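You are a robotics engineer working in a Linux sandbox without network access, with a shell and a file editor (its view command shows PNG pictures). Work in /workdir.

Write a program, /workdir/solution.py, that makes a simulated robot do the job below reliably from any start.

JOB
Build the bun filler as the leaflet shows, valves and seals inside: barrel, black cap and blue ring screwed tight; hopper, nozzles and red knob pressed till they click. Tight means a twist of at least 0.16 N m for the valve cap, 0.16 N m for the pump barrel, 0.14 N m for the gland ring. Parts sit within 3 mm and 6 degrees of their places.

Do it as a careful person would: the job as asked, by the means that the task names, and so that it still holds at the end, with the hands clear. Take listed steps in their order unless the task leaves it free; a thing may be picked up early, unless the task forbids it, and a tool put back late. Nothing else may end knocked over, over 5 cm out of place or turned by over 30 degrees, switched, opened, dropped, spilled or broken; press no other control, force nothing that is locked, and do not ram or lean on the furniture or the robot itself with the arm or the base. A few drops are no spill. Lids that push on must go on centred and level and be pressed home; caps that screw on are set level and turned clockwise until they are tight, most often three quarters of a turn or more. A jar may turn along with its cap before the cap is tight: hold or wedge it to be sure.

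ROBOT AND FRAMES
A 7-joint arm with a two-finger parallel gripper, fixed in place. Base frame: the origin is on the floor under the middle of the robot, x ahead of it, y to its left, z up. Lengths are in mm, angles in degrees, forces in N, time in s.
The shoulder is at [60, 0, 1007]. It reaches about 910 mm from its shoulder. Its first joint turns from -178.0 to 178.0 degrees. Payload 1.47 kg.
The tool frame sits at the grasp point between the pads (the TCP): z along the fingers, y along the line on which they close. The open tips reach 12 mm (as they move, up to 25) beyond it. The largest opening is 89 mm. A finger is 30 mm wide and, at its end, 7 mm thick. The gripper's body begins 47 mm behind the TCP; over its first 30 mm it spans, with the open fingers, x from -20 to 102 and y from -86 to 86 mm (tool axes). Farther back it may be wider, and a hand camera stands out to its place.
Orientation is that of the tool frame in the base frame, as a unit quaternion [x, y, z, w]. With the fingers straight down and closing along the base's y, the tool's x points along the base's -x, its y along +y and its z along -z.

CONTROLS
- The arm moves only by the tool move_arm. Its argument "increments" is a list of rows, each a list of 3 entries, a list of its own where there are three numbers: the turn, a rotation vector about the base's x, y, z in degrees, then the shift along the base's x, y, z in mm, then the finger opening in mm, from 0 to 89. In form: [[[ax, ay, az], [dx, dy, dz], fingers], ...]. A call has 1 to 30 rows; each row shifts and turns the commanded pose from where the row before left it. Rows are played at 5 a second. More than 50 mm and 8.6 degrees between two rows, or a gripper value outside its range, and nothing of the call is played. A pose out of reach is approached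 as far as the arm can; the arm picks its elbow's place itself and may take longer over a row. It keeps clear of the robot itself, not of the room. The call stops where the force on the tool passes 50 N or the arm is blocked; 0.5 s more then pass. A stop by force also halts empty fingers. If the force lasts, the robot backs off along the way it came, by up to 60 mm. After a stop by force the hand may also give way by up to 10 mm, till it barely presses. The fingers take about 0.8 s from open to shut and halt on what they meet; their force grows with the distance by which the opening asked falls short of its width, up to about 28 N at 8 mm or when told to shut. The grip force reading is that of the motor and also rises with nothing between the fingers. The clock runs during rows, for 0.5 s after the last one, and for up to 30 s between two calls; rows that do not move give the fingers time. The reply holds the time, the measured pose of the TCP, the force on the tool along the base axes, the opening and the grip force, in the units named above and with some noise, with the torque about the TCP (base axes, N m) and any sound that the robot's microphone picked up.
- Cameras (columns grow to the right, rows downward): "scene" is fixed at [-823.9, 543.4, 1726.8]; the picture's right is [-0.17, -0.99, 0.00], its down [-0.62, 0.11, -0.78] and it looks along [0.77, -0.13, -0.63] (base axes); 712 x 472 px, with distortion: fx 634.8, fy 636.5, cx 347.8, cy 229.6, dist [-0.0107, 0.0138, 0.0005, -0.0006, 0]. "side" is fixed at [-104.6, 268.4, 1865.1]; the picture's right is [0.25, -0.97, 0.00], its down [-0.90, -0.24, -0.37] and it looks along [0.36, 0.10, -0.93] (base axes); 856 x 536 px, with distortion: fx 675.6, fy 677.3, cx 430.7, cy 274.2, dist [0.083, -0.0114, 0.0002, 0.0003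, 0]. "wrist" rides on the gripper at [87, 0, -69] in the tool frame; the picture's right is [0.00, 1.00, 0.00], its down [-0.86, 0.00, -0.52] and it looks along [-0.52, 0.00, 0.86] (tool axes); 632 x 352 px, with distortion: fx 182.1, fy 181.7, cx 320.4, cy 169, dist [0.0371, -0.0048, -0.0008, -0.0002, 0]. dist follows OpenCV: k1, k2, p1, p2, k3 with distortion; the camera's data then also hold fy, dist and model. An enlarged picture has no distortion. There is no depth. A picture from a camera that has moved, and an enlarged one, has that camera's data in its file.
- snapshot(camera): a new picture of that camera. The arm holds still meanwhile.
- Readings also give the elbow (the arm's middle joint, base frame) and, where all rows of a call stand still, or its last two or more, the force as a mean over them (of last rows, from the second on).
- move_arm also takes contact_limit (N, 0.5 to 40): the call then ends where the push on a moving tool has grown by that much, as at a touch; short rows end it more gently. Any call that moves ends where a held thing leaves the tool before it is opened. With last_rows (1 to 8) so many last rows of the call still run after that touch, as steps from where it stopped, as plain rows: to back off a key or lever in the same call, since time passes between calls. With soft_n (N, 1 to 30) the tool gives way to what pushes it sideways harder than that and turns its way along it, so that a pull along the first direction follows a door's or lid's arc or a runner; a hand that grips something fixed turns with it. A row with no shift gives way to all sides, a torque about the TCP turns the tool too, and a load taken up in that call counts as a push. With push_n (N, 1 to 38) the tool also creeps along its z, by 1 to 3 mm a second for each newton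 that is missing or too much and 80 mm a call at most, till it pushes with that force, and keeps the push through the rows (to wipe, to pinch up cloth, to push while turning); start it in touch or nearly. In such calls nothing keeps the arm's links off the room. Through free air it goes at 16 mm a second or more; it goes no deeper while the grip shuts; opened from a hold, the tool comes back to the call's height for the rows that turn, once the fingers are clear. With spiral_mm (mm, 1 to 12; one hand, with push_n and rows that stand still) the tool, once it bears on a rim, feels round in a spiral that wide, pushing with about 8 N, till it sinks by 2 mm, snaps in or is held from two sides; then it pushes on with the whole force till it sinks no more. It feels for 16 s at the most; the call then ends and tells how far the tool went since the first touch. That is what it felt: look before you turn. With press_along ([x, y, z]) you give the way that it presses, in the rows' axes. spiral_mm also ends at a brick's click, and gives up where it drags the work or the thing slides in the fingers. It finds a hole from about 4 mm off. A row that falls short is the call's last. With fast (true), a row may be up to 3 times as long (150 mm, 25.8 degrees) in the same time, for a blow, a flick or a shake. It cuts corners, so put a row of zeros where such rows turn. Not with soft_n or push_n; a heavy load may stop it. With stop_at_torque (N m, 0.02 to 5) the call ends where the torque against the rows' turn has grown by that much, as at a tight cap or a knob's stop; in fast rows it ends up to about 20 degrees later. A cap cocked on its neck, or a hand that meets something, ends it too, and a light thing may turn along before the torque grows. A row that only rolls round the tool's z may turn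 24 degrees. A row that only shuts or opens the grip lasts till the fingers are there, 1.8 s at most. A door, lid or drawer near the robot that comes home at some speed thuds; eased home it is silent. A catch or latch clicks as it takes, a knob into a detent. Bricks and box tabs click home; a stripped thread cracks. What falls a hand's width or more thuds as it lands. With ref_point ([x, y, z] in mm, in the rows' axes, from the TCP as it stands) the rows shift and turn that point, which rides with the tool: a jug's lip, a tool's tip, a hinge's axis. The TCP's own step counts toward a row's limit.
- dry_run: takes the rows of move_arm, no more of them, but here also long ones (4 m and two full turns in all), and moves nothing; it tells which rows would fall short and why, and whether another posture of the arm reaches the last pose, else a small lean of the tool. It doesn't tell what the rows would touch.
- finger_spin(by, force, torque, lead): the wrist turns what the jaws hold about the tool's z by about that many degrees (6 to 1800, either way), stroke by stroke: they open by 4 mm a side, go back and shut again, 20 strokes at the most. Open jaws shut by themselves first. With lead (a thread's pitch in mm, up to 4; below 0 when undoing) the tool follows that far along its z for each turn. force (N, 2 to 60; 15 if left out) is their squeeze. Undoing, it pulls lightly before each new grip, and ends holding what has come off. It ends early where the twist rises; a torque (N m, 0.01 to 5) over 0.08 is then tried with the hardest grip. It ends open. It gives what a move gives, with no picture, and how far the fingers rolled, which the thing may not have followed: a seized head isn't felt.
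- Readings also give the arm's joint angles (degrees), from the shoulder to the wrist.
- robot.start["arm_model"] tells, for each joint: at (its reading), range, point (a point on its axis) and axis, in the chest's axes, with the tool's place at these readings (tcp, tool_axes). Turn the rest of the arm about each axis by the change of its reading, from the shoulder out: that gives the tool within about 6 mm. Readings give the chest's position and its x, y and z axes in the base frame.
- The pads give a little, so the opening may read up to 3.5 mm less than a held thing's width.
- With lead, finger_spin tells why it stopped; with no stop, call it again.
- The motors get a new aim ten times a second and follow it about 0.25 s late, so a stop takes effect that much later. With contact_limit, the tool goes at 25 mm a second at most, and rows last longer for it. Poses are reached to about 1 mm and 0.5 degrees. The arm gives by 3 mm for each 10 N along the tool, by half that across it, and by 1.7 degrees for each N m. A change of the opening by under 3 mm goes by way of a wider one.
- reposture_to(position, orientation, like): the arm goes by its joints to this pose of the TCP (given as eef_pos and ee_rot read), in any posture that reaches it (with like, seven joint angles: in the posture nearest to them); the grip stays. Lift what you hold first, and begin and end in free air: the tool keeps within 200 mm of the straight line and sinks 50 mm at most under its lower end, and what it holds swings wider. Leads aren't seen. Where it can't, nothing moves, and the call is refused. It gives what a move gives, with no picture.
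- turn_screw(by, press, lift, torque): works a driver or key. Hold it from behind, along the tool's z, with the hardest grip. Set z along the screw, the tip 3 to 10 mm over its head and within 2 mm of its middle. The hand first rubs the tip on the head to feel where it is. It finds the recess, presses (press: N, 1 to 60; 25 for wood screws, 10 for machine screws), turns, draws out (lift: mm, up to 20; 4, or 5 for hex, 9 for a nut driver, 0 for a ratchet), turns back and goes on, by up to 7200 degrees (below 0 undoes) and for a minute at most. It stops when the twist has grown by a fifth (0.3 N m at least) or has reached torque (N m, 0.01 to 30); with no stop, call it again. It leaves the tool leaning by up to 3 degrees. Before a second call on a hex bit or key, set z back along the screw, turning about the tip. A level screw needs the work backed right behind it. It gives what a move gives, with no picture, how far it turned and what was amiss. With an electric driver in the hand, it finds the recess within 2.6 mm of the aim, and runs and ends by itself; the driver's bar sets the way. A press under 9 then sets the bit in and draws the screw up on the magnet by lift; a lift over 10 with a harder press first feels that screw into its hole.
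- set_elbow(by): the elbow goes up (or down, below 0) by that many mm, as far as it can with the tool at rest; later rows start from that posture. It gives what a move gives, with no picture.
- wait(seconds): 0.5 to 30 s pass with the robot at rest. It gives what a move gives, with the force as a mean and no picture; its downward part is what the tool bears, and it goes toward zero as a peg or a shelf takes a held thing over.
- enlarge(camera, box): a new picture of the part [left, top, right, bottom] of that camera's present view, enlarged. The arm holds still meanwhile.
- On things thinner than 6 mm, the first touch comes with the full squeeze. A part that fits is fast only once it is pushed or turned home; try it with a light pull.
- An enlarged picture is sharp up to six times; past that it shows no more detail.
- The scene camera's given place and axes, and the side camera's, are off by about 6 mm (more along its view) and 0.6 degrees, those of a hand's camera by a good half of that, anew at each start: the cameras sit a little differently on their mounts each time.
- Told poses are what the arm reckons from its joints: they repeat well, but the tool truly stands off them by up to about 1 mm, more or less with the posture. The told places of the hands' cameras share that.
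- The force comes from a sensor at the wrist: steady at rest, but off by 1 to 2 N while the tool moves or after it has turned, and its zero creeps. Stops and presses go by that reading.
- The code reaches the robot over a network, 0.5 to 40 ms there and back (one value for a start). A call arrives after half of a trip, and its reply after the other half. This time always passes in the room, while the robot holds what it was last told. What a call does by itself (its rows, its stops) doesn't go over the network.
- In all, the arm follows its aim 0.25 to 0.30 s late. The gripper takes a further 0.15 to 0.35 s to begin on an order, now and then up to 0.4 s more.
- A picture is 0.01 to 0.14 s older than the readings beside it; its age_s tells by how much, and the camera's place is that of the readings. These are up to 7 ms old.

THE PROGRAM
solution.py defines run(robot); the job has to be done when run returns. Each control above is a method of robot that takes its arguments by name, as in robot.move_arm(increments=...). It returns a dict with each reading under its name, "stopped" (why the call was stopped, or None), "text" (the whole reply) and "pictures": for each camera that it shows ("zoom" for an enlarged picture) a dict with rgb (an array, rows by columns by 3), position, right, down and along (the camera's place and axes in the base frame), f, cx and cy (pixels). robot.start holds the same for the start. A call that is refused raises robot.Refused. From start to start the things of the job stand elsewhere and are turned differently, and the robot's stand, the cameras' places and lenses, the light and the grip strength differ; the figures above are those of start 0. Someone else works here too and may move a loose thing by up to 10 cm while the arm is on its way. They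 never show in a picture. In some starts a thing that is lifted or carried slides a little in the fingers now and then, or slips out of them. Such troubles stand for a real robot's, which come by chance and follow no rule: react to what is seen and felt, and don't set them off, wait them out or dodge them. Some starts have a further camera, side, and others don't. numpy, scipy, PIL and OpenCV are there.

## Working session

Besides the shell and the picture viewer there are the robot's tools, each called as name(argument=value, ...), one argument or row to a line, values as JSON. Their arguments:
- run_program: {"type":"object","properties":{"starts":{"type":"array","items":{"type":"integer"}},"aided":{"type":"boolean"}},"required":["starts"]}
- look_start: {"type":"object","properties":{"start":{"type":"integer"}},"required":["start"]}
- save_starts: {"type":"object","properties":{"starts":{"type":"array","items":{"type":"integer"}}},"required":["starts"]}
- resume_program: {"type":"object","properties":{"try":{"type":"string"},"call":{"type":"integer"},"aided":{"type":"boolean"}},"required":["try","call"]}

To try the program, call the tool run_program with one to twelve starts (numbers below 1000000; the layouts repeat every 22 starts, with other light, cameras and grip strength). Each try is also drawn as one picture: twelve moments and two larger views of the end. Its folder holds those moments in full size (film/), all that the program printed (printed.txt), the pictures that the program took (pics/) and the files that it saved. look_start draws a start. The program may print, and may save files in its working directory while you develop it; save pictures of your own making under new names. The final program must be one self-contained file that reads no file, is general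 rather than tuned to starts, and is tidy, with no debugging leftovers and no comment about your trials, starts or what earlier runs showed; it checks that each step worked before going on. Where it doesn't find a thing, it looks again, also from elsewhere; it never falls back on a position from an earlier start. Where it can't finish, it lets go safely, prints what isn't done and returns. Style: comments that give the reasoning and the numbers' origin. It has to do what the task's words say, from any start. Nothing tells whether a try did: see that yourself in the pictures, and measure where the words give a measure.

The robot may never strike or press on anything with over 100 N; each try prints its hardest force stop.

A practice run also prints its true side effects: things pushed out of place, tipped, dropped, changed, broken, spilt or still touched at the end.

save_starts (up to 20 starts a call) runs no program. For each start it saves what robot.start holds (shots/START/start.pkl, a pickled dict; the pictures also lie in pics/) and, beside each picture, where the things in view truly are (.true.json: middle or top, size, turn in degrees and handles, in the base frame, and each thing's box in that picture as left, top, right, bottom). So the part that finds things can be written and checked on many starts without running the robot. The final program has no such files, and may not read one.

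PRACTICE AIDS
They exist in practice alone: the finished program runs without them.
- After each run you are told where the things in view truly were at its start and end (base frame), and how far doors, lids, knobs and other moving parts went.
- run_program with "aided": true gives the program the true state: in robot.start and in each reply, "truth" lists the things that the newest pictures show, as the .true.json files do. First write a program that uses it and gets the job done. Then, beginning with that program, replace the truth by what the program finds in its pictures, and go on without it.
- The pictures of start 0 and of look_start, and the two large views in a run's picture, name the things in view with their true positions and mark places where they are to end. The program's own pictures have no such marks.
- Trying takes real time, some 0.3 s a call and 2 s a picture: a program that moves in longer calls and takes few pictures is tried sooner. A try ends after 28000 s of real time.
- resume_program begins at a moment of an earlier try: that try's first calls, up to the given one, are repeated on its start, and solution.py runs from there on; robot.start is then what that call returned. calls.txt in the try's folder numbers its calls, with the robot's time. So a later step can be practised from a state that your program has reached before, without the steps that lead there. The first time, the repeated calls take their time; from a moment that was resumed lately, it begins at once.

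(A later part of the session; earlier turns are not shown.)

```bash
cd /workdir && sed -n 1,260p solution.py
```

```text
"""Builds the bun filler, step by step as its leaflet shows.

1. The hand camera surveys the table. Things are found by matching the edges of their known
   shapes, and the camera's mount is calibrated on the filler's base.
2. For each step the part is looked at closely, and a grasp is chosen that has room both where
   the part is and where it goes. A part that lies is first stood up on a free spot.
3. Over its port, one picture shows both the part in the fingers and the port. The part is
   lowered by feel, and then let go, screwed to a set twist or pressed till its catch takes.
4. A step is done only when new pictures show the part seated. A part that has slipped out or
   been moved is looked for and taken anew.
"""

import re
from collections import namedtuple
from contextlib import suppress
from functools import lru_cache
from itertools import dropwhile, islice, product

import cv2
import numpy as np
from scipy.spatial import ConvexHull, cKDTree
from scipy.spatial.transform import Rotation

# ----------------------------------------------------------------------------------------
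# Geometry. Lengths are mm, angles degrees, poses 4 x 4 matrices.
# ----------------------------------------------------------------------------------------

UP = np.array([0.0, 0.0, 1.0])
norm = np.linalg.norm


def unit(v):
    v = np.asarray(v, float)
    return v / np.maximum(norm(v, axis=-1, keepdims=True), 1e-12)


def wrap(angle):
    return (angle + 180.0) % 360.0 - 180.0


def level(azimuth):
    """The horizontal unit vector of that azimuth."""
    return np.array([np.cos(np.radians(azimuth)), np.sin(np.radians(azimuth)), 0.0])


def azimuth_of(v):
    return float(np.degrees(np.arctan2(v[1], v[0])))


def angle_between(a, b):
    return float(np.degrees(np.arccos(np.clip(unit(a) @ unit(b), -1, 1))))


def turn(vector):
    """Rotation matrix of a rotation vector."""
    return cv2.Rodrigues(np.radians(np.asarray(vector, float)))[0]


def turn_vector(matrix):
    return Rotation.from_matrix(matrix[:3, :3]).as_rotvec(degrees=True)


def swing(a, b):
    """The least rotation that takes direction a to direction b."""
    return turn(unit(np.cross(a, b)) * angle_between(a, b))


def pose(position=(0, 0, 0), rotation=None):
    result = np.eye(4)
    result[:3, 3] = position
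    if rotation is not None:
        result[:3, :3] = rotation
    return result


def inverse(frame):
    return pose(-frame[:3, :3].T @ frame[:3, 3], frame[:3, :3].T)


def apply(frame, points):
    return np.asarray(points, float) @ frame[:3, :3].T + frame[:3, 3]


def shifted(frame, shift):
    return pose(frame[:3, 3] + shift, frame[:3, :3])


def turned_about(point, rotation):
    """The motion that turns things about a point."""
    return pose(point - rotation @ point, rotation)


def within_hull(corners, points, margin=0.0):
    """Which points lie, seen from above, inside the convex hull of the corners or a margin round it."""
    sides = ConvexHull(corners[:, :2]).equations
    return np.all([points[:, :2] @ side[:2] + side[2] < margin for side in sides], 0)


class Lathe:
    """A solid of revolution about an upright axis, given by its section as (radius, height)."""

    def __init__(self, section, at=(0, 0)):
        self.section = np.array(section, float)
        self.at = np.array([at[0], at[1], 0.0])

    def lines(self, eye, spacing):
        """Points and tangents of its circular edges and of its outline as seen from the eye."""
        eye = eye - self.at
        points, tangents = [], []
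        for r, z in self.section[self.section[:, 0] > 0]:
            a = np.linspace(0, 2 * np.pi, max(8, int(2 * np.pi * r / spacing)), endpoint=False)
            points.append(np.stack([r * np.cos(a), r * np.sin(a), np.full(len(a), z)], 1))
            tangents.append(np.stack([-np.sin(a), np.cos(a), 0 * a], 1))
        for (r0, z0), (r1, z1) in zip(self.section, np.roll(self.section, -1, 0)):
            if z1 - z0 < 2:
                continue
            # A cone's outline runs where its tangent plane passes through the eye.
            cosine = (r0 + (r1 - r0) * (eye[2] - z0) / (z1 - z0)) / max(norm(eye[:2]), 1e-6)
            if abs(cosine) >= 1:
                continue
            count = max(1, int((z1 - z0) / spacing))
            s = (np.arange(count)[:, None] + 0.5) / count
            for side in (-1, 1):
                out = level(azimuth_of(eye) + side * np.degrees(np.arccos(cosine)))
                start, end = r0 * out + z0 * UP, r1 * out + z1 * UP
                points.append(start + s * (end - start))
                tangents.append(np.tile(unit(end - start), (count, 1)))
        return np.vstack(points) + self.at, np.vstack(tangents)

    def hides(self, points, rays):
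        """Whether the solid lies across each ray (unit length, from a point toward the eye)."""
        p = (points - self.at)[:, None, :]
        d = rays[:, None, :]
        (r0, z0), (r1, z1) = self.section.T, np.roll(self.section, -1, 0).T
        dr, dz = r1 - r0, np.where(z1 == z0, 1e-3, z1 - z0)
        # Each piece of the section sweeps the cone r dz = r0 dz + dr (z - z0).
        m, n = r0 * dz + dr * (p[..., 2] - z0), dr * d[..., 2]
        a = dz ** 2 * (d[..., :2] ** 2).sum(-1) - n * n + 1e-15
        b = dz ** 2 * (p[..., :2] * d[..., :2]).sum(-1) - m * n
        c = dz ** 2 * (p[..., :2] ** 2).sum(-1) - m * m
        square = b * b - a * c
        hidden = np.zeros(len(points), bool)
        for sign in (-1, 1):
            t = (-b + sign * np.sqrt(np.maximum(square, 0))) / a
            s = (p[..., 2] + t * d[..., 2] - z0) / dz
            hidden |= ((square > 0) & (t > 0.3) & (s >= 0) & (s <= 1)).any(1)
        return hidden

    def skin(self, spacing):
        """Points all over its surface."""
        points = []
        for a, b in zip(self.section, np.roll(self.section, -1, 0)):
            for r, z in np.linspace(a, b, int(norm(b - a) / spacing) + 1, endpoint=False):
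                t = np.linspace(0, 2 * np.pi, int(2 * np.pi * r / spacing) + 1, endpoint=False)
                points.append(np.stack([r * np.cos(t), r * np.sin(t), np.full(len(t), z)], 1))
        return np.vstack(points) + self.at

    def distance(self, points):
        """Distance of points from the solid, below 0 inside."""
        p = np.stack([norm((points - self.at)[:, :2], axis=1), points[:, 2]], 1)[:, None] - self.section
        side = np.roll(self.section, -1, 0) - self.section
        along = np.clip((p * side).sum(2) / (side * side).sum(1), 0, 1)
        gap = norm(p - along[..., None] * side, axis=2).min(1)
        # From inside, a way straight outward crosses the section's outline an odd number of times.
        s = p[..., 1] / np.where(side[:, 1] == 0, 1e-9, side[:, 1])
        crossed = ((p[..., 1] >= 0) != (p[..., 1] >= side[:, 1])) & (s * side[:, 0] > p[..., 0])
        return np.where(crossed.sum(1) % 2, -gap, gap)


class Box:
    """A block between two corners; it answers the same questions as a Lathe."""

    def __init__(self, low, high):
        self.low, self.high = np.minimum(low, high) * 1.0, np.maximum(low, high) * 1.0

    def lines(self, eye, spacing):
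        points, tangents = [], []
        size = self.high - self.low
        for k in range(3):
            count = max(1, int(size[k] / spacing))
            s = (np.arange(count) + 0.5) / count
            for i, j in ((0, 0), (0, 1), (1, 0), (1, 1)):
                points.append(self.low + size * np.roll(np.stack([s, 0 * s + i, 0 * s + j], 1), k, 1))
                tangents.append(np.tile(np.eye(3)[k], (count, 1)))
        return np.vstack(points), np.vstack(tangents)

    def hides(self, points, rays):
        rays = np.where(np.abs(rays) < 1e-9, 1e-9, rays)
        a, b = (self.low - points) / rays, (self.high - points) / rays
        return np.maximum(a, b).min(1) - np.maximum(np.minimum(a, b).max(1), 0) > 0.3

    def skin(self, spacing):
        axes = [np.linspace(a, b, int((b - a) / spacing) + 2) for a, b in zip(self.low, self.high)]
        grid = np.stack(np.meshgrid(*axes), -1).reshape(-1, 3)
        return grid[((grid == self.low) | (grid == self.high)).any(1)]

    def distance(self, points):
        d = np.maximum(self.low - points, points - self.high)
        return norm(np.maximum(d, 0), axis=1) + np.minimum(d.max(1), 0)


def hidden_by(solids, points, eye):
    rays = unit(eye - points)
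    hidden = np.zeros(len(points), bool)
    for solid in solids:
        hidden |= solid.hides(points, rays)
    return hidden


def visible_lines(solids, eye, spacing):
    """The edges of a shape (a list of solids) that the eye sees, all in the shape's frame."""
    points, tangents = map(np.vstack, zip(*(solid.lines(eye, spacing) for solid in solids)))
    seen = ~hidden_by(solids, points, eye)
    return points[seen], tangents[seen]


# ----------------------------------------------------------------------------------------
# The things. Sizes are measured from enlarged pictures. Each thing's origin is the middle
# of its foot and its z is up when it stands as the leaflet shows it.
# ----------------------------------------------------------------------------------------

TABLE = 740.0  # height of the table top
BOARD = 8.0  # thickness of the two grey boards
SEAL_REST = 7.0  # the seals wait on little rests on a board

# Axes of the base's five ports, in the base's own frame.
INLET, PUMP, OUTLET = (-66, 17), (20, 17), (86, 17)
SPIGOTS = ((34, -37), (90, -37))

# Where the pads may bear on a part: from which height to which, how thick it is there (a cone:
# at both ends), how far off its axis that is, and how much worse it is than a good hold.
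Hold = namedtuple("Hold", "low high width side handicap", defaults=(0, 0))


class Kind:
    """A sort of thing: how it looks and, for a part, how it is held.

    colour, probe: its colour class, and a point of it that shows that colour from all sides.
    squeeze: by how much the opening asked falls short of the width (8 mm is the full force).
    lying: tilt of its axis and height of its origin when it lies on its side.
    support: whether parts can stand on it.
    """

    def __init__(self, name, solids, colour, probe, holds=(), squeeze=13, lying=None, support=False):
        self.name, self.solids, self.colour, self.probe = name, solids, colour, np.array(probe)
        self.holds, self.squeeze, self.lying, self.support = holds, squeeze, lying, support
        self.skin = np.vstack([solid.skin(3 if holds else 6) for solid in solids])
        self.bounds = Box(self.skin.min(0), self.skin.max(0))
        self.girth, _, self.height = self.bounds.high
        self.middle = self.height / 2 * UP
        self.radius = norm(self.skin - self.middle, axis=1).max()
        self.lever = norm(self.skin - self.probe, axis=1).max()

    def plus(self, part, at, height):
        """This kind with a part of another mounted on it."""
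        mounted = Lathe(part.solids[0].section + [0, height], at)
        return Kind(self.name, self.solids + [mounted], self.colour, self.probe, support=self.support)


BASE = Kind("base", [
```

View /workdir/runs/033_start173/film.png

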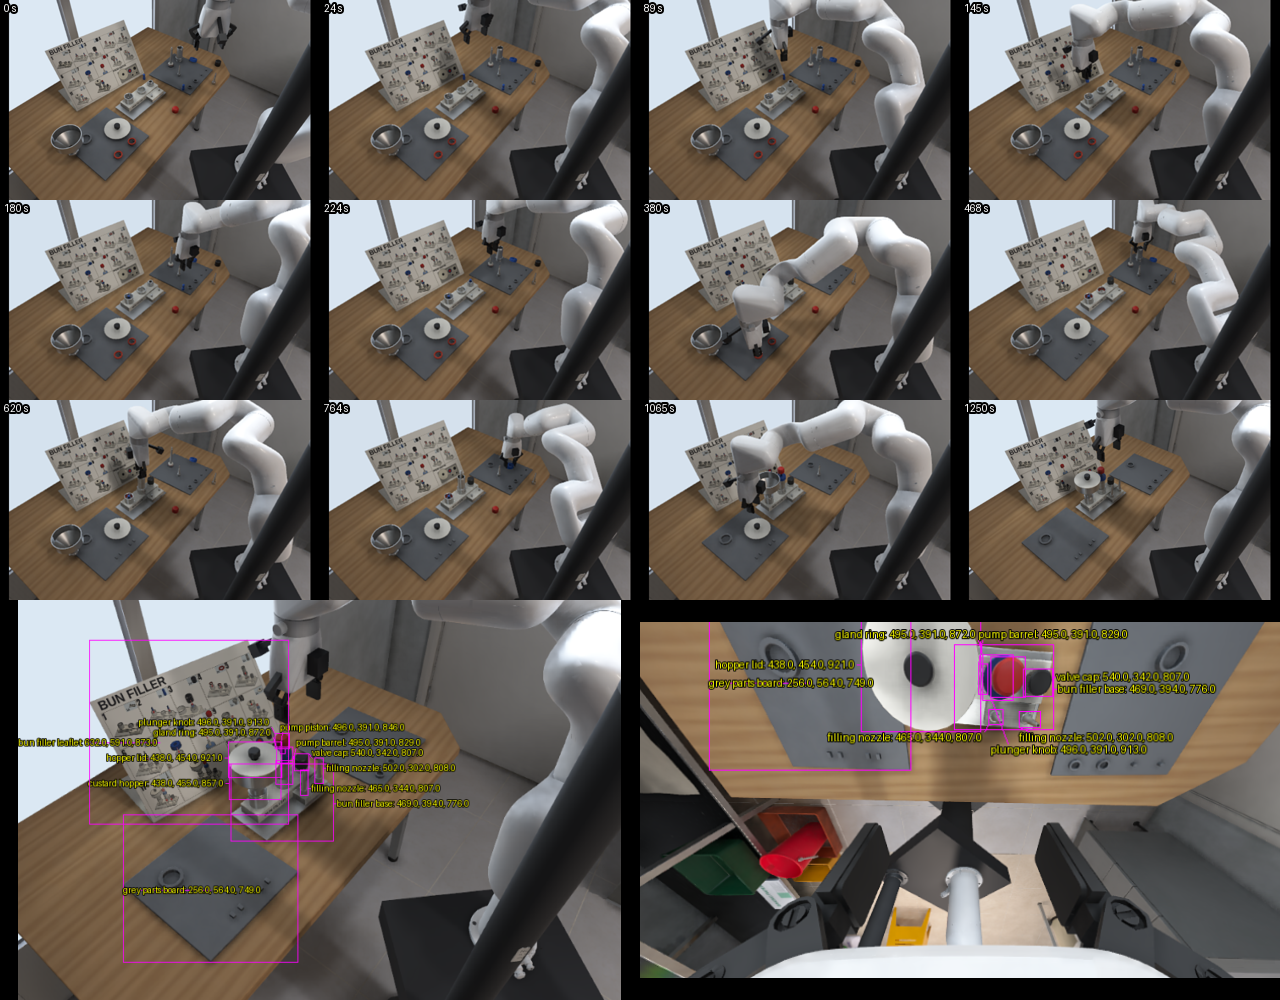

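```bash
cd /workdir && for s in 173 174 21; do echo "== $s"; cat runs/033_start$s/printed.txt; done
```

```text
== 173
The bun filler is built.
== 174
The black cap isn't where it was; looking for it.
The bun filler is built.
== 21
The hopper seal stopped 3 mm short.
The hopper seal stopped 3 mm short.
The hopper seal stopped 3 mm short.
At the hopper seal: the hopper seal doesn't go in.
At the red knob: the arm stopped on its way (stopped in row 11: the held thing left the tool; the commanded pose is now the measured one).
The red knob isn't where it was; looking for it.
At the red knob: the arm stopped on its way (stopped in row 7: the held thing left the tool; the commanded pose is now the measured one).
At the hopper: the arm stopped on its way (stopped in row 9: the held thing left the tool; the commanded pose is now the measured one).
At the first nozzle: the nozzle slipped out.
The bun filler is built.
```

run_program(
  starts=[177,179,181,182,183,184,185,186,187,189,191,194],
)

```text
start 177: the program ran to its end; ended at 1334 s after 876 calls; force stops 0; side effects: none; picture: runs/034_start177/film.png
truly, at the start (base frame, mm): bun filler base middle [378.0, 426.0, 776.0], turned 121.0 degrees; poppet valve middle [563.0, 185.0, 766.0], turned 59.0 degrees; sealing ring middle [33.0, 555.0, 758.0], turned -48.0 degrees; poppet valve middle [721.0, 434.0, 758.0], turned -73.0 degrees; sealing ring middle [87.0, 495.0, 758.0], turned -48.0 degrees; pump piston middle [639.0, 283.0, 810.0], turned -43.0 degrees; hopper lid middle [165.0, 551.0, 764.0], turned -48.0 degrees; filling nozzle middle [703.0, 271.0, 785.0], turned 40.0 degrees; filling nozzle middle [517.0, 273.0, 785.0], turned -154.0 degrees; valve cap middle [458.0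, 116.0, 755.0], turned 14.0 degrees; pump barrel middle [282.0, 302.0, 785.0], turned -52.0 degrees; gland ring middle [636.0, 39.0, 748.0], turned -89.0 degrees; plunger knob middle [572.0, 266.0, 760.0], turned 127.0 degrees; custard hopper middle [221.0, 835.0, 795.0], turned -72.0 degrees
truly, at the end (base frame, mm): bun filler base middle [377.0, 426.0, 776.0], turned 121.0 degrees; poppet valve middle [318.0, 491.0, 796.0], turned 98.0 degrees; sealing ring middle [352.0, 434.0, 781.0], turned -94.0 degrees; poppet valve middle [397.0, 361.0, 796.0], turned -100.0 degrees; sealing ring middle [397.0, 360.0, 799.0], turned -118.0 degrees; pump piston middle [352.0, 434.0, 846.0], turned -13.0 degrees; hopper lid middle [396.0, 360.0, 921.0], turned -80.0 degrees; filling nozzle middle [361.0, 521.0, 807.0], turned 75.0 degrees; filling nozzle middle [391.0, 474.0, 807.0], turned -131.0 degrees; valve cap middle [318.0, 491.0, 807.0], turned 42.0 degrees; pump barrel middle [352.0, 434.0, 829.0], turned -49.0 degrees; gland ring middle [352.0, 434.0, 872.0], turned -36.0 degrees; plunger knob middle [352.0, 434.0, 913.0], turned 156.0 degrees; custard hopper middle [397.0, 361.0, 857.0], turned -82.0 degrees; bun filler leaflet middle [549.0, 641.0, 873.0], turned -43.0 degrees; grey fittings board middle [577.0, 231.0, 749.0], turned -43.0 degrees
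At the second nozzle: the arm stopped on its way (stopped in row 7: the held thing left the tool; the commanded pose is now the measured one).
The nozzle isn't where it was; looking for it.
The bun filler is built.

start 179: the program ran to its end; ended at 1193 s after 820 calls; force stops 0; side effects: none; picture: runs/034_start179/film.png
truly, at the start (base frame, mm): bun filler base middle [433.0, 569.0, 776.0], turned -63.0 degrees; poppet valve middle [641.0, 101.0, 758.0], turned 127.0 degrees; sealing ring middle [107.0, 676.0, 758.0], turned -44.0 degrees; poppet valve middle [374.0, 433.0, 758.0], turned -16.0 degrees; sealing ring middle [164.0, 620.0, 758.0], turned -44.0 degrees; pump piston middle [666.0, 376.0, 810.0], turned -45.0 degrees; hopper lid middle [239.0, 680.0, 764.0], turned -44.0 degrees; filling nozzle middle [627.0, 416.0, 785.0], turned 154.0 degrees; filling nozzle middle [343.0, 407.0, 777.0], turned -7.0 degrees; valve cap middle [685.0, 453.0, 759.0], turned -101.0 degrees; pump barrel middle [569.0, 292.0, 793.0], turned 150.0 degrees; gland ring middle [500.0, 194.0, 748.0], turned 32.0 degrees; plunger knob middle [733.0, 198.0, 753.0], turned -72.0 degrees; custard hopper middle [246.0, 489.0, 795.0], turned 48.0 degrees
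truly, at the end (base frame, mm): bun filler base middle [433.0, 569.0, 776.0], turned -63.0 degrees; poppet valve middle [488.0, 500.0, 796.0], turned 167.0 degrees; sealing ring middle [457.0, 559.0, 781.0], turned -93.0 degrees; poppet valve middle [418.0, 635.0, 796.0], turned -13.0 degrees; sealing ring middle [418.0, 635.0, 799.0], turned -56.0 degrees; pump piston middle [457.0, 559.0, 846.0], turned -23.0 degrees; hopper lid middle [417.0, 634.0, 921.0], turned -59.0 degrees; filling nozzle middle [442.0, 471.0, 807.0], turned 171.0 degrees; filling nozzle middle [416.0, 521.0, 807.0], turned -156.0 degrees; valve cap middle [487.0, 500.0, 807.0], turned -124.0 degrees; pump barrel middle [457.0, 559.0, 829.0], turned 175.0 degrees; gland ring middle [457.0, 559.0, 872.0], turned 54.0 degrees; plunger knob middle [457.0, 559.0, 913.0], turned -33.0 degrees; custard hopper middle [417.0, 635.0, 857.0], turned 81.0 degrees; grey fittings board middle [603.0, 327.0, 749.0], turned -45.0 degrees
The bun filler is built.

start 181: the program ran to its end; ended at 1152 s after 798 calls; force stops 0; side effects: none; picture: runs/034_start181/film.png
truly, at the start (base frame, mm): bun filler base middle [411.0, 477.0, 776.0], turned 11.0 degrees; poppet valve middle [692.0, 116.0, 758.0], turned 94.0 degrees; sealing ring middle [112.0, 604.0, 758.0], turned -43.0 degrees; poppet valve middle [340.0, 283.0, 758.0], turned -29.0 degrees; sealing ring middle [170.0, 549.0, 758.0], turned -43.0 degrees; pump piston middle [678.0, 332.0, 810.0], turned -46.0 degrees; hopper lid middle [56.0, 707.0, 763.0], turned -33.0 degrees; filling nozzle middle [612.0, 166.0, 785.0], turned -115.0 degrees; filling nozzle middle [703.0, 218.0, 785.0], turned -94.0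 degrees; valve cap middle [762.0, 252.0, 763.0], turned -101.0 degrees; pump barrel middle [397.0, 237.0, 785.0], turned 92.0 degrees; gland ring middle [651.0, 391.0, 756.0], turned -63.0 degrees; plunger knob middle [516.0, 128.0, 753.0], turned -38.0 degrees; custard hopper middle [181.0, 806.0, 803.0], turned 123.0 degrees; grey fittings board middle [614.0, 283.0, 749.0], turned -46.0 degrees
truly, at the end (base frame, mm): bun filler base middle [411.0, 477.0, 776.0], turned 11.0 degrees; poppet valve middle [492.0, 511.0, 796.0], turned 133.0 degrees; sealing ring middle [342.0, 482.0, 799.0], turned -102.0 degrees; poppet valve middle [342.0, 481.0, 796.0], turned 33.0 degrees; sealing ring middle [426.0, 498.0, 781.0], turned -111.0 degrees; pump piston middle [427.0, 498.0, 846.0], turned -21.0 degrees; hopper lid middle [342.0, 481.0, 921.0], turned -98.0 degrees; filling nozzle middle [451.0, 448.0, 808.0], turned -153.0 degrees; filling nozzle middle [505.0, 459.0, 808.0], turned -97.0 degrees; valve cap middle [492.0, 511.0, 807.0], turned -69.0 degrees; pump barrel middle [427.0, 498.0, 829.0], turned 111.0 degrees; gland ring middle [427.0, 498.0, 872.0], turned -47.0 degrees; plunger knob middle [427.0, 498.0, 913.0], turned 0.0 degrees; custard hopper middle [343.0, 481.0, 857.0], turned 68.0 degrees; grey parts board middle [198.0, 660.0, 749.0], turned -43.0 degrees; grey fittings board middle [614.0, 283.0, 749.0], turned -46.0 degrees
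The bun filler is built.

start 182: the program ran to its end; ended at 1351 s after 908 calls; force stops 0; side effects: none; picture: runs/034_start182/film.png
truly, at the start (base frame, mm): bun filler base middle [490.0, 376.0, 776.0], turned 53.0 degrees; poppet valve middle [756.0, 307.0, 758.0], turned -129.0 degrees; sealing ring middle [155.0, 568.0, 758.0], turned -40.0 degrees; poppet valve middle [363.0, 276.0, 758.0], turned 60.0 degrees; sealing ring middle [216.0, 517.0, 758.0], turned -40.0 degrees; pump piston middle [704.0, 240.0, 810.0], turned -42.0 degrees; hopper lid middle [307.0, 671.0, 764.0], turned 159.0 degrees; filling nozzle middle [711.0, 366.0, 777.0], turned -100.0 degrees; filling nozzle middle [533.0, 186.0, 785.0], turned 5.0 degrees; valve cap middle [476.0, 119.0, 756.0], turned -38.0 degrees; pump barrel middle [661.0, 119.0, 793.0], turned -173.0 degrees; gland ring middle [861.0, 138.0, 748.0], turned 141.0 degrees; plunger knob middle [742.0, 153.0, 760.0], turned 99.0 degrees; custard hopper middle [129.0, 773.0, 780.0], turned -120.0 degrees; grey fittings board middle [643.0, 188.0, 749.0], turned -42.0 degrees; grey parts board middle [239.0, 629.0, 749.0], turned -40.0 degrees
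truly, at the end (base frame, mm): bun filler base middle [490.0, 376.0, 776.0], turned 53.0 degrees; poppet valve middle [529.0, 454.0, 796.0], turned -109.0 degrees; sealing ring middle [436.0, 333.0, 799.0], turned -50.0 degrees; poppet valve middle [436.0, 333.0, 796.0], turned 51.0 degrees; sealing ring middle [489.0, 401.0, 781.0], turned -125.0 degrees; pump piston middle [489.0, 402.0, 846.0], turned -19.0 degrees; hopper lid middle [435.0, 333.0, 921.0], turned 130.0 degrees; filling nozzle middle [573.0, 424.0, 808.0], turned -60.0 degrees; filling nozzle middle [540.0, 380.0, 808.0], turned -17.0 degrees; valve cap middle [529.0, 454.0, 807.0], turned 40.0 degrees; pump barrel middle [488.0, 402.0, 829.0], turned -145.0 degrees; gland ring middle [488.0, 402.0, 872.0], turned 61.0 degrees; plunger knob middle [489.0, 402.0, 913.0], turned 129.0 degrees; custard hopper middle [436.0, 334.0, 857.0], turned 89.0 degrees; grey parts board middle [238.0, 629.0, 749.0], turned -40.0 degrees; bun filler leaflet middle [711.0, 575.0, 873.0], turned -51.0 degrees
At the blue ring: the arm stopped on its way (stopped in row 1: the held thing left the tool; the commanded pose is now the measured one).
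At the lid: the arm stopped on its way (stopped in row 9: the held thing left the tool; the commanded pose is now the measured one).
The lid isn't where it was; looking for it.
The bun filler is built.

start 183: the program ran to its end; ended at 1178 s after 813 calls; force stops 0; side effects: none; picture: runs/034_start183/film.png
truly, at the start (base frame, mm): bun filler base middle [517.0, 254.0, 776.0], turned 111.0 degrees; poppet valve middle [334.0, 165.0, 758.0], turned -16.0 degrees; sealing ring middle [349.0, 574.0, 758.0], turned -81.0 degrees; poppet valve middle [344.0, 271.0, 758.0], turned -36.0 degrees; sealing ring middle [361.0, 495.0, 758.0], turned -81.0 degrees; pump piston middle [525.0, -40.0, 810.0], turned -86.0 degrees; hopper lid middle [503.0, 534.0, 764.0], turned 10.0 degrees; filling nozzle middle [372.0, -2.0, 785.0], turned 118.0 degrees; filling nozzle middle [545.0, -146.0, 785.0], turned -155.0 degrees; valve cap middle [473.0, -66.0, 763.0], turned -145.0 degrees; pump barrel middle [347.0, 80.0, 793.0], turned -119.0 degrees; gland ring middle [634.0, -20.0, 748.0], turned -133.0 degrees; plunger knob middle [707.0, 9.0, 753.0], turned 142.0 degrees; custard hopper middle [587.0, 710.0, 795.0], turned 9.0 degrees; bun filler leaflet middle [738.0, 292.0, 873.0], turned -92.0 degrees; grey fittings board middle [444.0, -36.0, 749.0], turned -86.0 degrees
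truly, at the end (base frame, mm): bun filler base middle [516.0, 254.0, 776.0], turned 111.0 degrees; poppet valve middle [524.0, 187.0, 796.0], turned -45.0 degrees; sealing ring middle [524.0, 187.0, 799.0], turned -142.0 degrees; poppet valve middle [470.0, 329.0, 796.0], turned -40.0 degrees; sealing ring middle [493.0, 267.0, 781.0], turned -110.0 degrees; pump piston middle [493.0, 267.0, 846.0], turned -47.0 degrees; hopper lid middle [523.0, 187.0, 921.0], turned -18.0 degrees; filling nozzle middle [518.0, 351.0, 808.0], turned 167.0 degrees; filling nozzle middle [538.0, 300.0, 808.0], turned -106.0 degrees; valve cap middle [469.0, 329.0, 807.0], turned -107.0 degrees; pump barrel middle [493.0, 267.0, 829.0], turned -103.0 degrees; gland ring middle [493.0, 267.0, 872.0], turned -94.0 degrees; plunger knob middle [493.0, 267.0, 913.0], turned -116.0 degrees; custard hopper middle [524.0, 187.0, 857.0], turned -105.0 degrees; grey parts board middle [451.0, 565.0, 749.0], turned -81.0 degrees; bun filler leaflet middle [738.0, 292.0, 873.0], turned -92.0 degrees
The bun filler is built.

start 184: the program ran to its end; ended at 1162 s after 822 calls; force stops 0; side effects: none; picture: runs/034_start184/film.png
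truly, at the start (base frame, mm): bun filler base middle [394.0, 309.0, 776.0], turned -139.0 degrees; poppet valve middle [355.0, -194.0, 758.0], turned -175.0 degrees; sealing ring middle [305.0, 636.0, 758.0], turned -87.0 degrees; poppet valve middle [526.0, 14.0, 766.0], turned 132.0 degrees; sealing ring middle [308.0, 556.0, 758.0], turned -87.0 degrees; pump piston middle [487.0, -5.0, 810.0], turned -90.0 degrees; hopper lid middle [472.0, 562.0, 764.0], turned -62.0 degrees; filling nozzle middle [564.0, 170.0, 777.0], turned 73.0 degrees; filling nozzle middle [447.0, 30.0, 785.0], turned -115.0 degrees; valve cap middle [416.0, -89.0, 763.0], turned 5.0 degrees; pump barrel middle [248.0, 101.0, 785.0], turned 93.0 degrees; gland ring middle [452.0, 139.0, 754.0], turned 15.0 degrees; plunger knob middle [648.0, 6.0, 753.0], turned 25.0 degrees; custard hopper middle [459.0, 726.0, 803.0], turned -113.0 degrees; grey fittings board middle [407.0, 5.0, 749.0], turned -90.0 degrees
truly, at the end (base frame, mm): bun filler base middle [394.0, 309.0, 776.0], turned -139.0 degrees; poppet valve middle [454.0, 339.0, 796.0], turned -107.0 degrees; sealing ring middle [390.0, 282.0, 781.0], turned -121.0 degrees; poppet valve middle [340.0, 240.0, 796.0], turned 163.0 degrees; sealing ring middle [454.0, 339.0, 799.0], turned -128.0 degrees; pump piston middle [390.0, 283.0, 846.0], turned -49.0 degrees; hopper lid middle [454.0, 338.0, 921.0], turned -76.0 degrees; filling nozzle middle [564.0, 170.0, 777.0], turned 73.0 degrees; filling nozzle middle [447.0, 30.0, 785.0], turned -115.0 degrees; valve cap middle [340.0, 239.0, 807.0], turned 60.0 degrees; pump barrel middle [390.0, 283.0, 829.0], turned 107.0 degrees; gland ring middle [390.0, 283.0, 872.0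], turned -33.0 degrees; plunger knob middle [390.0, 283.0, 913.0], turned 65.0 degrees; custard hopper middle [455.0, 339.0, 857.0], turned -83.0 degrees; bun filler leaflet middle [731.0, 306.0, 873.0], turned -78.0 degrees; grey fittings board middle [407.0, 5.0, 749.0], turned -90.0 degrees
The hand can't get at the nozzle.
The hand can't get at the nozzle.
Not done: first nozzle, second nozzle.

start 185: the program ran to its end; ended at 1179 s after 811 calls; force stops 0; side effects: none; picture: runs/034_start185/film.png
truly, at the start (base frame, mm): bun filler base middle [405.0, 397.0, 776.0], turned -45.0 degrees; poppet valve middle [613.0, -26.0, 758.0], turned -147.0 degrees; sealing ring middle [70.0, 542.0, 758.0], turned -39.0 degrees; poppet valve middle [455.0, 477.0, 758.0], turned -179.0 degrees; sealing ring middle [132.0, 491.0, 758.0], turned -39.0 degrees; pump piston middle [666.0, 235.0, 810.0], turned -45.0 degrees; hopper lid middle [194.0, 405.0, 761.0], turned 139.0 degrees; filling nozzle middle [679.0, 185.0, 785.0], turned -124.0 degrees; filling nozzle middle [506.0, 41.0, 777.0], turned 100.0 degrees; valve cap middle [559.0, 381.0, 755.0], turned -11.0 degrees; pump barrel middle [557.0, 254.0, 793.0], turned 26.0 degrees; gland ring middle [449.0, 129.0, 753.0], turned 65.0 degrees; plunger knob middle [747.0, 13.0, 753.0], turned -157.0 degrees; custard hopper middle [158.0, 640.0, 803.0], turned 137.0 degrees; grey fittings board middle [602.0, 185.0, 749.0], turned -45.0 degrees; bun filler leaflet middle [618.0, 535.0, 873.0], turned -45.0 degrees
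truly, at the end (base frame, mm): bun filler base middle [404.0, 397.0, 776.0], turned -45.0 degrees; poppet valve middle [370.0, 456.0, 796.0], turned -94.0 degrees; sealing ring middle [370.0, 454.0, 799.0], turned -135.0 degrees; poppet valve middle [477.0, 348.0, 796.0], turned 170.0 degrees; sealing ring middle [430.0, 395.0, 781.0], turned -118.0 degrees; pump piston middle [430.0, 395.0, 846.0], turned -19.0 degrees; hopper lid middle [370.0, 455.0, 921.0], turned 138.0 degrees; filling nozzle middle [403.0, 346.0, 807.0], turned -174.0 degrees; filling nozzle middle [443.0, 308.0, 808.0], turned 163.0 degrees; valve cap middle [477.0, 348.0, 807.0], turned 23.0 degrees; pump barrel middle [431.0, 395.0, 829.0], turned 45.0 degrees; gland ring middle [431.0, 395.0, 872.0], turned 71.0 degrees; plunger knob middle [430.0, 395.0, 913.0], turned -111.0 degrees; custard hopper middle [370.0, 456.0, 857.0], turned 122.0 degrees; grey fittings board middle [602.0, 185.0, 749.0], turned -45.0 degrees; bun filler leaflet middle [618.0, 535.0, 873.0], turned -45.0 degrees
The bun filler is built.

start 186: the program ran to its end; ended at 1176 s after 812 calls; force stops 0; side effects: none; picture: runs/034_start186/film.png
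truly, at the start (base frame, mm): bun filler base middle [349.0, 464.0, 776.0], turned 144.0 degrees; poppet valve middle [622.0, 97.0, 747.0], turned 52.0 degrees; sealing ring middle [40.0, 575.0, 758.0], turned -44.0 degrees; poppet valve middle [500.0, 487.0, 758.0], turned -96.0 degrees; sealing ring middle [97.0, 519.0, 758.0], turned -44.0 degrees; pump piston middle [595.0, 305.0, 810.0], turned -45.0 degrees; hopper lid middle [171.0, 580.0, 764.0], turned -44.0 degrees; filling nozzle middle [470.0, 363.0, 785.0], turned -108.0 degrees; filling nozzle middle [377.0, 251.0, 785.0], turned 20.0 degrees; valve cap middle [294.0, 339.0, 755.0], turned 12.0 degrees; pump barrel middle [212.0, 364.0, 785.0], turned -115.0 degrees; gland ring middle [512.0, 45.0, 748.0], turned -5.0 degrees; plunger knob middle [700.0, 194.0, 753.0], turned -59.0 degrees; custard hopper middle [92.0, 729.0, 803.0], turned -160.0 degrees; grey parts board middle [127.0, 630.0, 749.0], turned -44.0 degrees; bun filler leaflet middle [527.0, 700.0, 873.0], turned -51.0 degrees
truly, at the end (base frame, mm): bun filler base middle [349.0, 464.0, 776.0], turned 144.0 degrees; poppet valve middle [393.0, 412.0, 796.0], turned -93.0 degrees; sealing ring middle [323.0, 462.0, 781.0], turned -103.0 degrees; poppet valve middle [269.0, 501.0, 796.0], turned -77.0 degrees; pump piston middle [323.0, 462.0, 846.0], turned -15.0 degrees; hopper lid middle [392.0, 411.0, 921.0], turned -72.0 degrees; filling nozzle middle [342.0, 513.0, 807.0], turned -19.0 degrees; filling nozzle middle [297.0, 546.0, 808.0], turned 58.0 degrees; valve cap middle [269.0, 500.0, 807.0], turned 51.0 degrees; pump barrel middle [322.0, 462.0, 829.0], turned -122.0 degrees; gland ring middle [322.0, 462.0, 872.0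], turned 19.0 degrees; plunger knob middle [323.0, 462.0, 913.0], turned 24.0 degrees; custard hopper middle [392.0, 412.0, 857.0], turned -164.0 degrees; grey fittings board middle [532.0, 256.0, 749.0], turned -45.0 degrees; bun filler leaflet middle [527.0, 700.0, 873.0], turned -51.0 degrees; grey parts board middle [127.0, 630.0, 749.0], turned -44.0 degrees
The bun filler is built.

start 187: the program ran to its end; ended at 1366 s after 933 calls; force stops 0; side effects: none; picture: runs/034_start187/film.png
truly, at the start (base frame, mm): bun filler base middle [440.0, 356.0, 776.0], turned -52.0 degrees; poppet valve middle [233.0, 310.0, 758.0], turned 141.0 degrees; sealing ring middle [134.0, 473.0, 758.0], turned -38.0 degrees; poppet valve middle [545.0, 219.0, 766.0], turned 139.0 degrees; sealing ring middle [197.0, 423.0, 758.0], turned -38.0 degrees; pump piston middle [701.0, 199.0, 810.0], turned -45.0 degrees; hopper lid middle [265.0, 491.0, 764.0], turned -38.0 degrees; filling nozzle middle [610.0, 202.0, 785.0], turned -126.0 degrees; filling nozzle middle [345.0, 217.0, 777.0], turned 136.0 degrees; valve cap middle [755.0, 95.0, 763.0], turned 132.0 degrees; pump barrel middle [781.0, 327.0, 760.0], turned -56.0 degrees; gland ring middle [751.0, -41.0, 748.0], turned -102.0 degrees; plunger knob middle [541.0, 9.0, 753.0], turned 177.0 degrees; custard hopper middle [163.0, 632.0, 803.0], turned 69.0 degrees; grey parts board middle [216.0, 536.0, 749.0], turned -38.0 degrees; bun filler leaflet middle [611.0, 549.0, 873.0], turned -48.0 degrees
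truly, at the end (base frame, mm): bun filler base middle [440.0, 356.0, 776.0], turned -52.0 degrees; poppet valve middle [413.0, 419.0, 796.0], turned 129.0 degrees; sealing ring middle [413.0, 419.0, 799.0], turned -93.0 degrees; poppet valve middle [507.0, 299.0, 796.0], turned 150.0 degrees; sealing ring middle [466.0, 351.0, 781.0], turned -51.0 degrees; pump piston middle [466.0, 351.0, 846.0], turned -21.0 degrees; hopper lid middle [412.0, 418.0, 921.0], turned -56.0 degrees; filling nozzle middle [432.0, 306.0, 808.0], turned 104.0 degrees; filling nozzle middle [466.0, 263.0, 807.0], turned 152.0 degrees; valve cap middle [507.0, 299.0, 807.0], turned 167.0 degrees; pump barrel middle [466.0, 351.0, 829.0], turned 14.0 degrees; gland ring middle [466.0, 351.0, 872.0], turned -58.0 degrees; plunger knob middle [466.0, 351.0, 913.0], turned -163.0 degrees; custard hopper middle [413.0, 419.0, 857.0], turned 49.0 degrees; grey fittings board middle [638.0, 150.0, 749.0], turned -45.0 degrees; bun filler leaflet middle [611.0, 549.0, 873.0], turned -48.0 degrees
The barrel seal stopped 3 mm short.
The barrel seal stopped 3 mm short.
The barrel seal stopped 4 mm short.
At the barrel seal: the barrel seal doesn't go in.
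The bun filler is built.

start 189: the program ran to its end; ended at 1283 s after 860 calls; force stops 0; side effects: none; picture: runs/034_start189/film.png
truly, at the start (base frame, mm): bun filler base middle [408.0, 446.0, 776.0], turned 53.0 degrees; poppet valve middle [653.0, 100.0, 758.0], turned 119.0 degrees; sealing ring middle [99.0, 619.0, 758.0], turned -32.0 degrees; poppet valve middle [578.0, 463.0, 766.0], turned -121.0 degrees; sealing ring middle [167.0, 576.0, 758.0], turned -32.0 degrees; pump piston middle [631.0, 341.0, 810.0], turned -45.0 degrees; hopper lid middle [272.0, 682.0, 764.0], turned -36.0 degrees; filling nozzle middle [379.0, 210.0, 746.0], turned -42.0 degrees; filling nozzle middle [673.0, 302.0, 785.0], turned -67.0 degrees; valve cap middle [541.0, 93.0, 755.0], turned -36.0 degrees; pump barrel middle [653.0, 220.0, 793.0], turned -166.0 degrees; gland ring middle [576.0, 295.0, 756.0], turned -48.0 degrees; plunger knob middle [580.0, 154.0, 760.0], turned -110.0 degrees; custard hopper middle [110.0, 766.0, 803.0], turned -69.0 degrees
truly, at the end (base frame, mm): bun filler base middle [408.0, 446.0, 776.0], turned 53.0 degrees; poppet valve middle [446.0, 526.0, 796.0], turned 163.0 degrees; sealing ring middle [406.0, 473.0, 781.0], turned -107.0 degrees; poppet valve middle [355.0, 404.0, 796.0], turned -114.0 degrees; sealing ring middle [356.0, 403.0, 799.0], turned -38.0 degrees; pump piston middle [407.0, 473.0, 846.0], turned -22.0 degrees; hopper lid middle [354.0, 403.0, 921.0], turned -55.0 degrees; filling nozzle middle [492.0, 496.0, 807.0], turned -141.0 degrees; filling nozzle middle [458.0, 451.0, 807.0], turned -106.0 degrees; valve cap middle [446.0, 525.0, 807.0], turned -7.0 degrees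; pump barrel middle [407.0, 473.0, 829.0], turned -148.0 degrees; gland ring middle [407.0, 473.0, 872.0], turned -22.0 degrees; plunger knob middle [407.0, 473.0, 913.0], turned -73.0 degrees; custard hopper middle [355.0, 404.0, 857.0], turned -97.0 degrees; grey fittings board middle [567.0, 291.0, 749.0], turned -45.0 degrees; grey parts board middle [173.0, 690.0, 749.0], turned -32.0 degrees
At the black cap: the black cap has been moved.
The black cap isn't where it was; looking for it.
The bun filler is built.

start 191: the program ran to its end; ended at 1288 s after 858 calls; force stops 0; side effects: none; picture: runs/034_start191/film.png
truly, at the start (base frame, mm): bun filler base middle [371.0, 434.0, 776.0], turned -54.0 degrees; poppet valve middle [232.0, 388.0, 758.0], turned 117.0 degrees; sealing ring middle [47.0, 583.0, 758.0], turned -52.0 degrees; poppet valve middle [459.0, 233.0, 766.0], turned -22.0 degrees; sealing ring middle [96.0, 519.0, 758.0], turned -52.0 degrees; pump piston middle [631.0, 270.0, 810.0], turned -45.0 degrees; hopper lid middle [193.0, 601.0, 764.0], turned -99.0 degrees; filling nozzle middle [589.0, 111.0, 785.0], turned 130.0 degrees; filling nozzle middle [672.0, 60.0, 747.0], turned -153.0 degrees; valve cap middle [488.0, 511.0, 755.0], turned 9.0 degrees; pump barrel middle [393.0, 176.0, 785.0], turned -118.0 degrees; gland ring middle [579.0, 207.0, 756.0], turned 8.0 degrees; plunger knob middle [593.0, 422.0, 753.0], turned -51.0 degrees; custard hopper middle [-12.0, 665.0, 803.0], turned 121.0 degrees; grey fittings board middle [567.0, 220.0, 749.0], turned -45.0 degrees
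truly, at the end (base frame, mm): bun filler base middle [370.0, 433.0, 776.0], turned -54.0 degrees; poppet valve middle [345.0, 496.0, 796.0], turned 117.0 degrees; sealing ring middle [395.0, 427.0, 781.0], turned -109.0 degrees; poppet valve middle [434.0, 374.0, 796.0], turned -7.0 degrees; sealing ring middle [345.0, 496.0, 799.0], turned -104.0 degrees; pump piston middle [396.0, 427.0, 846.0], turned -19.0 degrees; hopper lid middle [345.0, 496.0, 921.0], turned -116.0 degrees; filling nozzle middle [394.0, 338.0, 808.0], turned 176.0 degrees; filling nozzle middle [360.0, 383.0, 807.0], turned -166.0 degrees; valve cap middle [435.0, 374.0, 807.0], turned 0.0 degrees; pump barrel middle [396.0, 427.0, 829.0], turned -94.0 degrees; gland ring middle [396.0, 427.0, 872.0], turned 36.0 degrees; plunger knob middle [396.0, 427.0, 913.0], turned 102.0 degrees; custard hopper middle [345.0, 497.0, 857.0], turned 95.0 degrees; bun filler leaflet middle [589.0, 633.0, 873.0], turned -46.0 degrees; grey parts board middle [141.0, 624.0, 749.0], turned -52.0 degrees
At the black cap: the black cap has been moved.
The black cap isn't where it was; looking for it.
The bun filler is built.

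start 194: the program ran to its end; ended at 1170 s after 824 calls; force stops 0; side effects: none; picture: runs/034_start194/film.png
truly, at the start (base frame, mm): bun filler base middle [456.0, 428.0, 776.0], turned -47.0 degrees; poppet valve middle [663.0, 72.0, 766.0], turned -64.0 degrees; sealing ring middle [141.0, 561.0, 758.0], turned -50.0 degrees; poppet valve middle [271.0, 398.0, 758.0], turned 29.0 degrees; sealing ring middle [193.0, 500.0, 758.0], turned -50.0 degrees; pump piston middle [693.0, 255.0, 810.0], turned -43.0 degrees; hopper lid middle [99.0, 656.0, 764.0], turned -138.0 degrees; filling nozzle middle [296.0, 427.0, 777.0], turned -128.0 degrees; filling nozzle middle [541.0, 60.0, 777.0], turned -142.0 degrees; valve cap middle [356.0, 367.0, 755.0], turned -54.0 degrees; pump barrel middle [544.0, 520.0, 785.0], turned 175.0 degrees; gland ring middle [384.0, 298.0, 748.0], turned 145.0 degrees; plunger knob middle [652.0, 378.0, 757.0], turned 78.0 degrees; custard hopper middle [293.0, 777.0, 795.0], turned -102.0 degrees; grey fittings board middle [631.0, 203.0, 749.0], turned -43.0 degrees; bun filler leaflet middle [639.0, 665.0, 873.0], turned -44.0 degrees
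truly, at the end (base frame, mm): bun filler base middle [455.0, 428.0, 776.0], turned -47.0 degrees; poppet valve middle [526.0, 377.0, 796.0], turned -33.0 degrees; sealing ring middle [481.0, 425.0, 781.0], turned -90.0 degrees; poppet valve middle [422.0, 488.0, 796.0], turned 19.0 degrees; sealing ring middle [423.0, 487.0, 799.0], turned -72.0 degrees; pump piston middle [481.0, 424.0, 846.0], turned -18.0 degrees; hopper lid middle [423.0, 487.0, 921.0], turned -170.0 degrees; filling nozzle middle [489.0, 337.0, 808.0], turned -140.0 degrees; filling nozzle middle [451.0, 378.0, 808.0], turned 116.0 degrees; valve cap middle [526.0, 376.0, 807.0], turned -80.0 degrees; pump barrel middle [481.0, 425.0, 829.0], turned 173.0 degrees; gland ring middle [481.0, 425.0, 872.0], turned 150.0 degrees; plunger knob middle [481.0, 424.0, 913.0], turned 77.0 degrees; custard hopper middle [423.0, 488.0, 857.0], turned -143.0 degrees; grey parts board middle [233.0, 607.0, 749.0], turned -50.0 degrees; grey fittings board middle [631.0, 203.0, 749.0], turned -43.0 degrees
At the lid: the arm stopped on its way (stopped in row 14: the held thing left the tool; the commanded pose is now the measured one).
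At the lid: the lid has been moved.
The lid isn't where it was; looking for it.
The bun filler is built.
```

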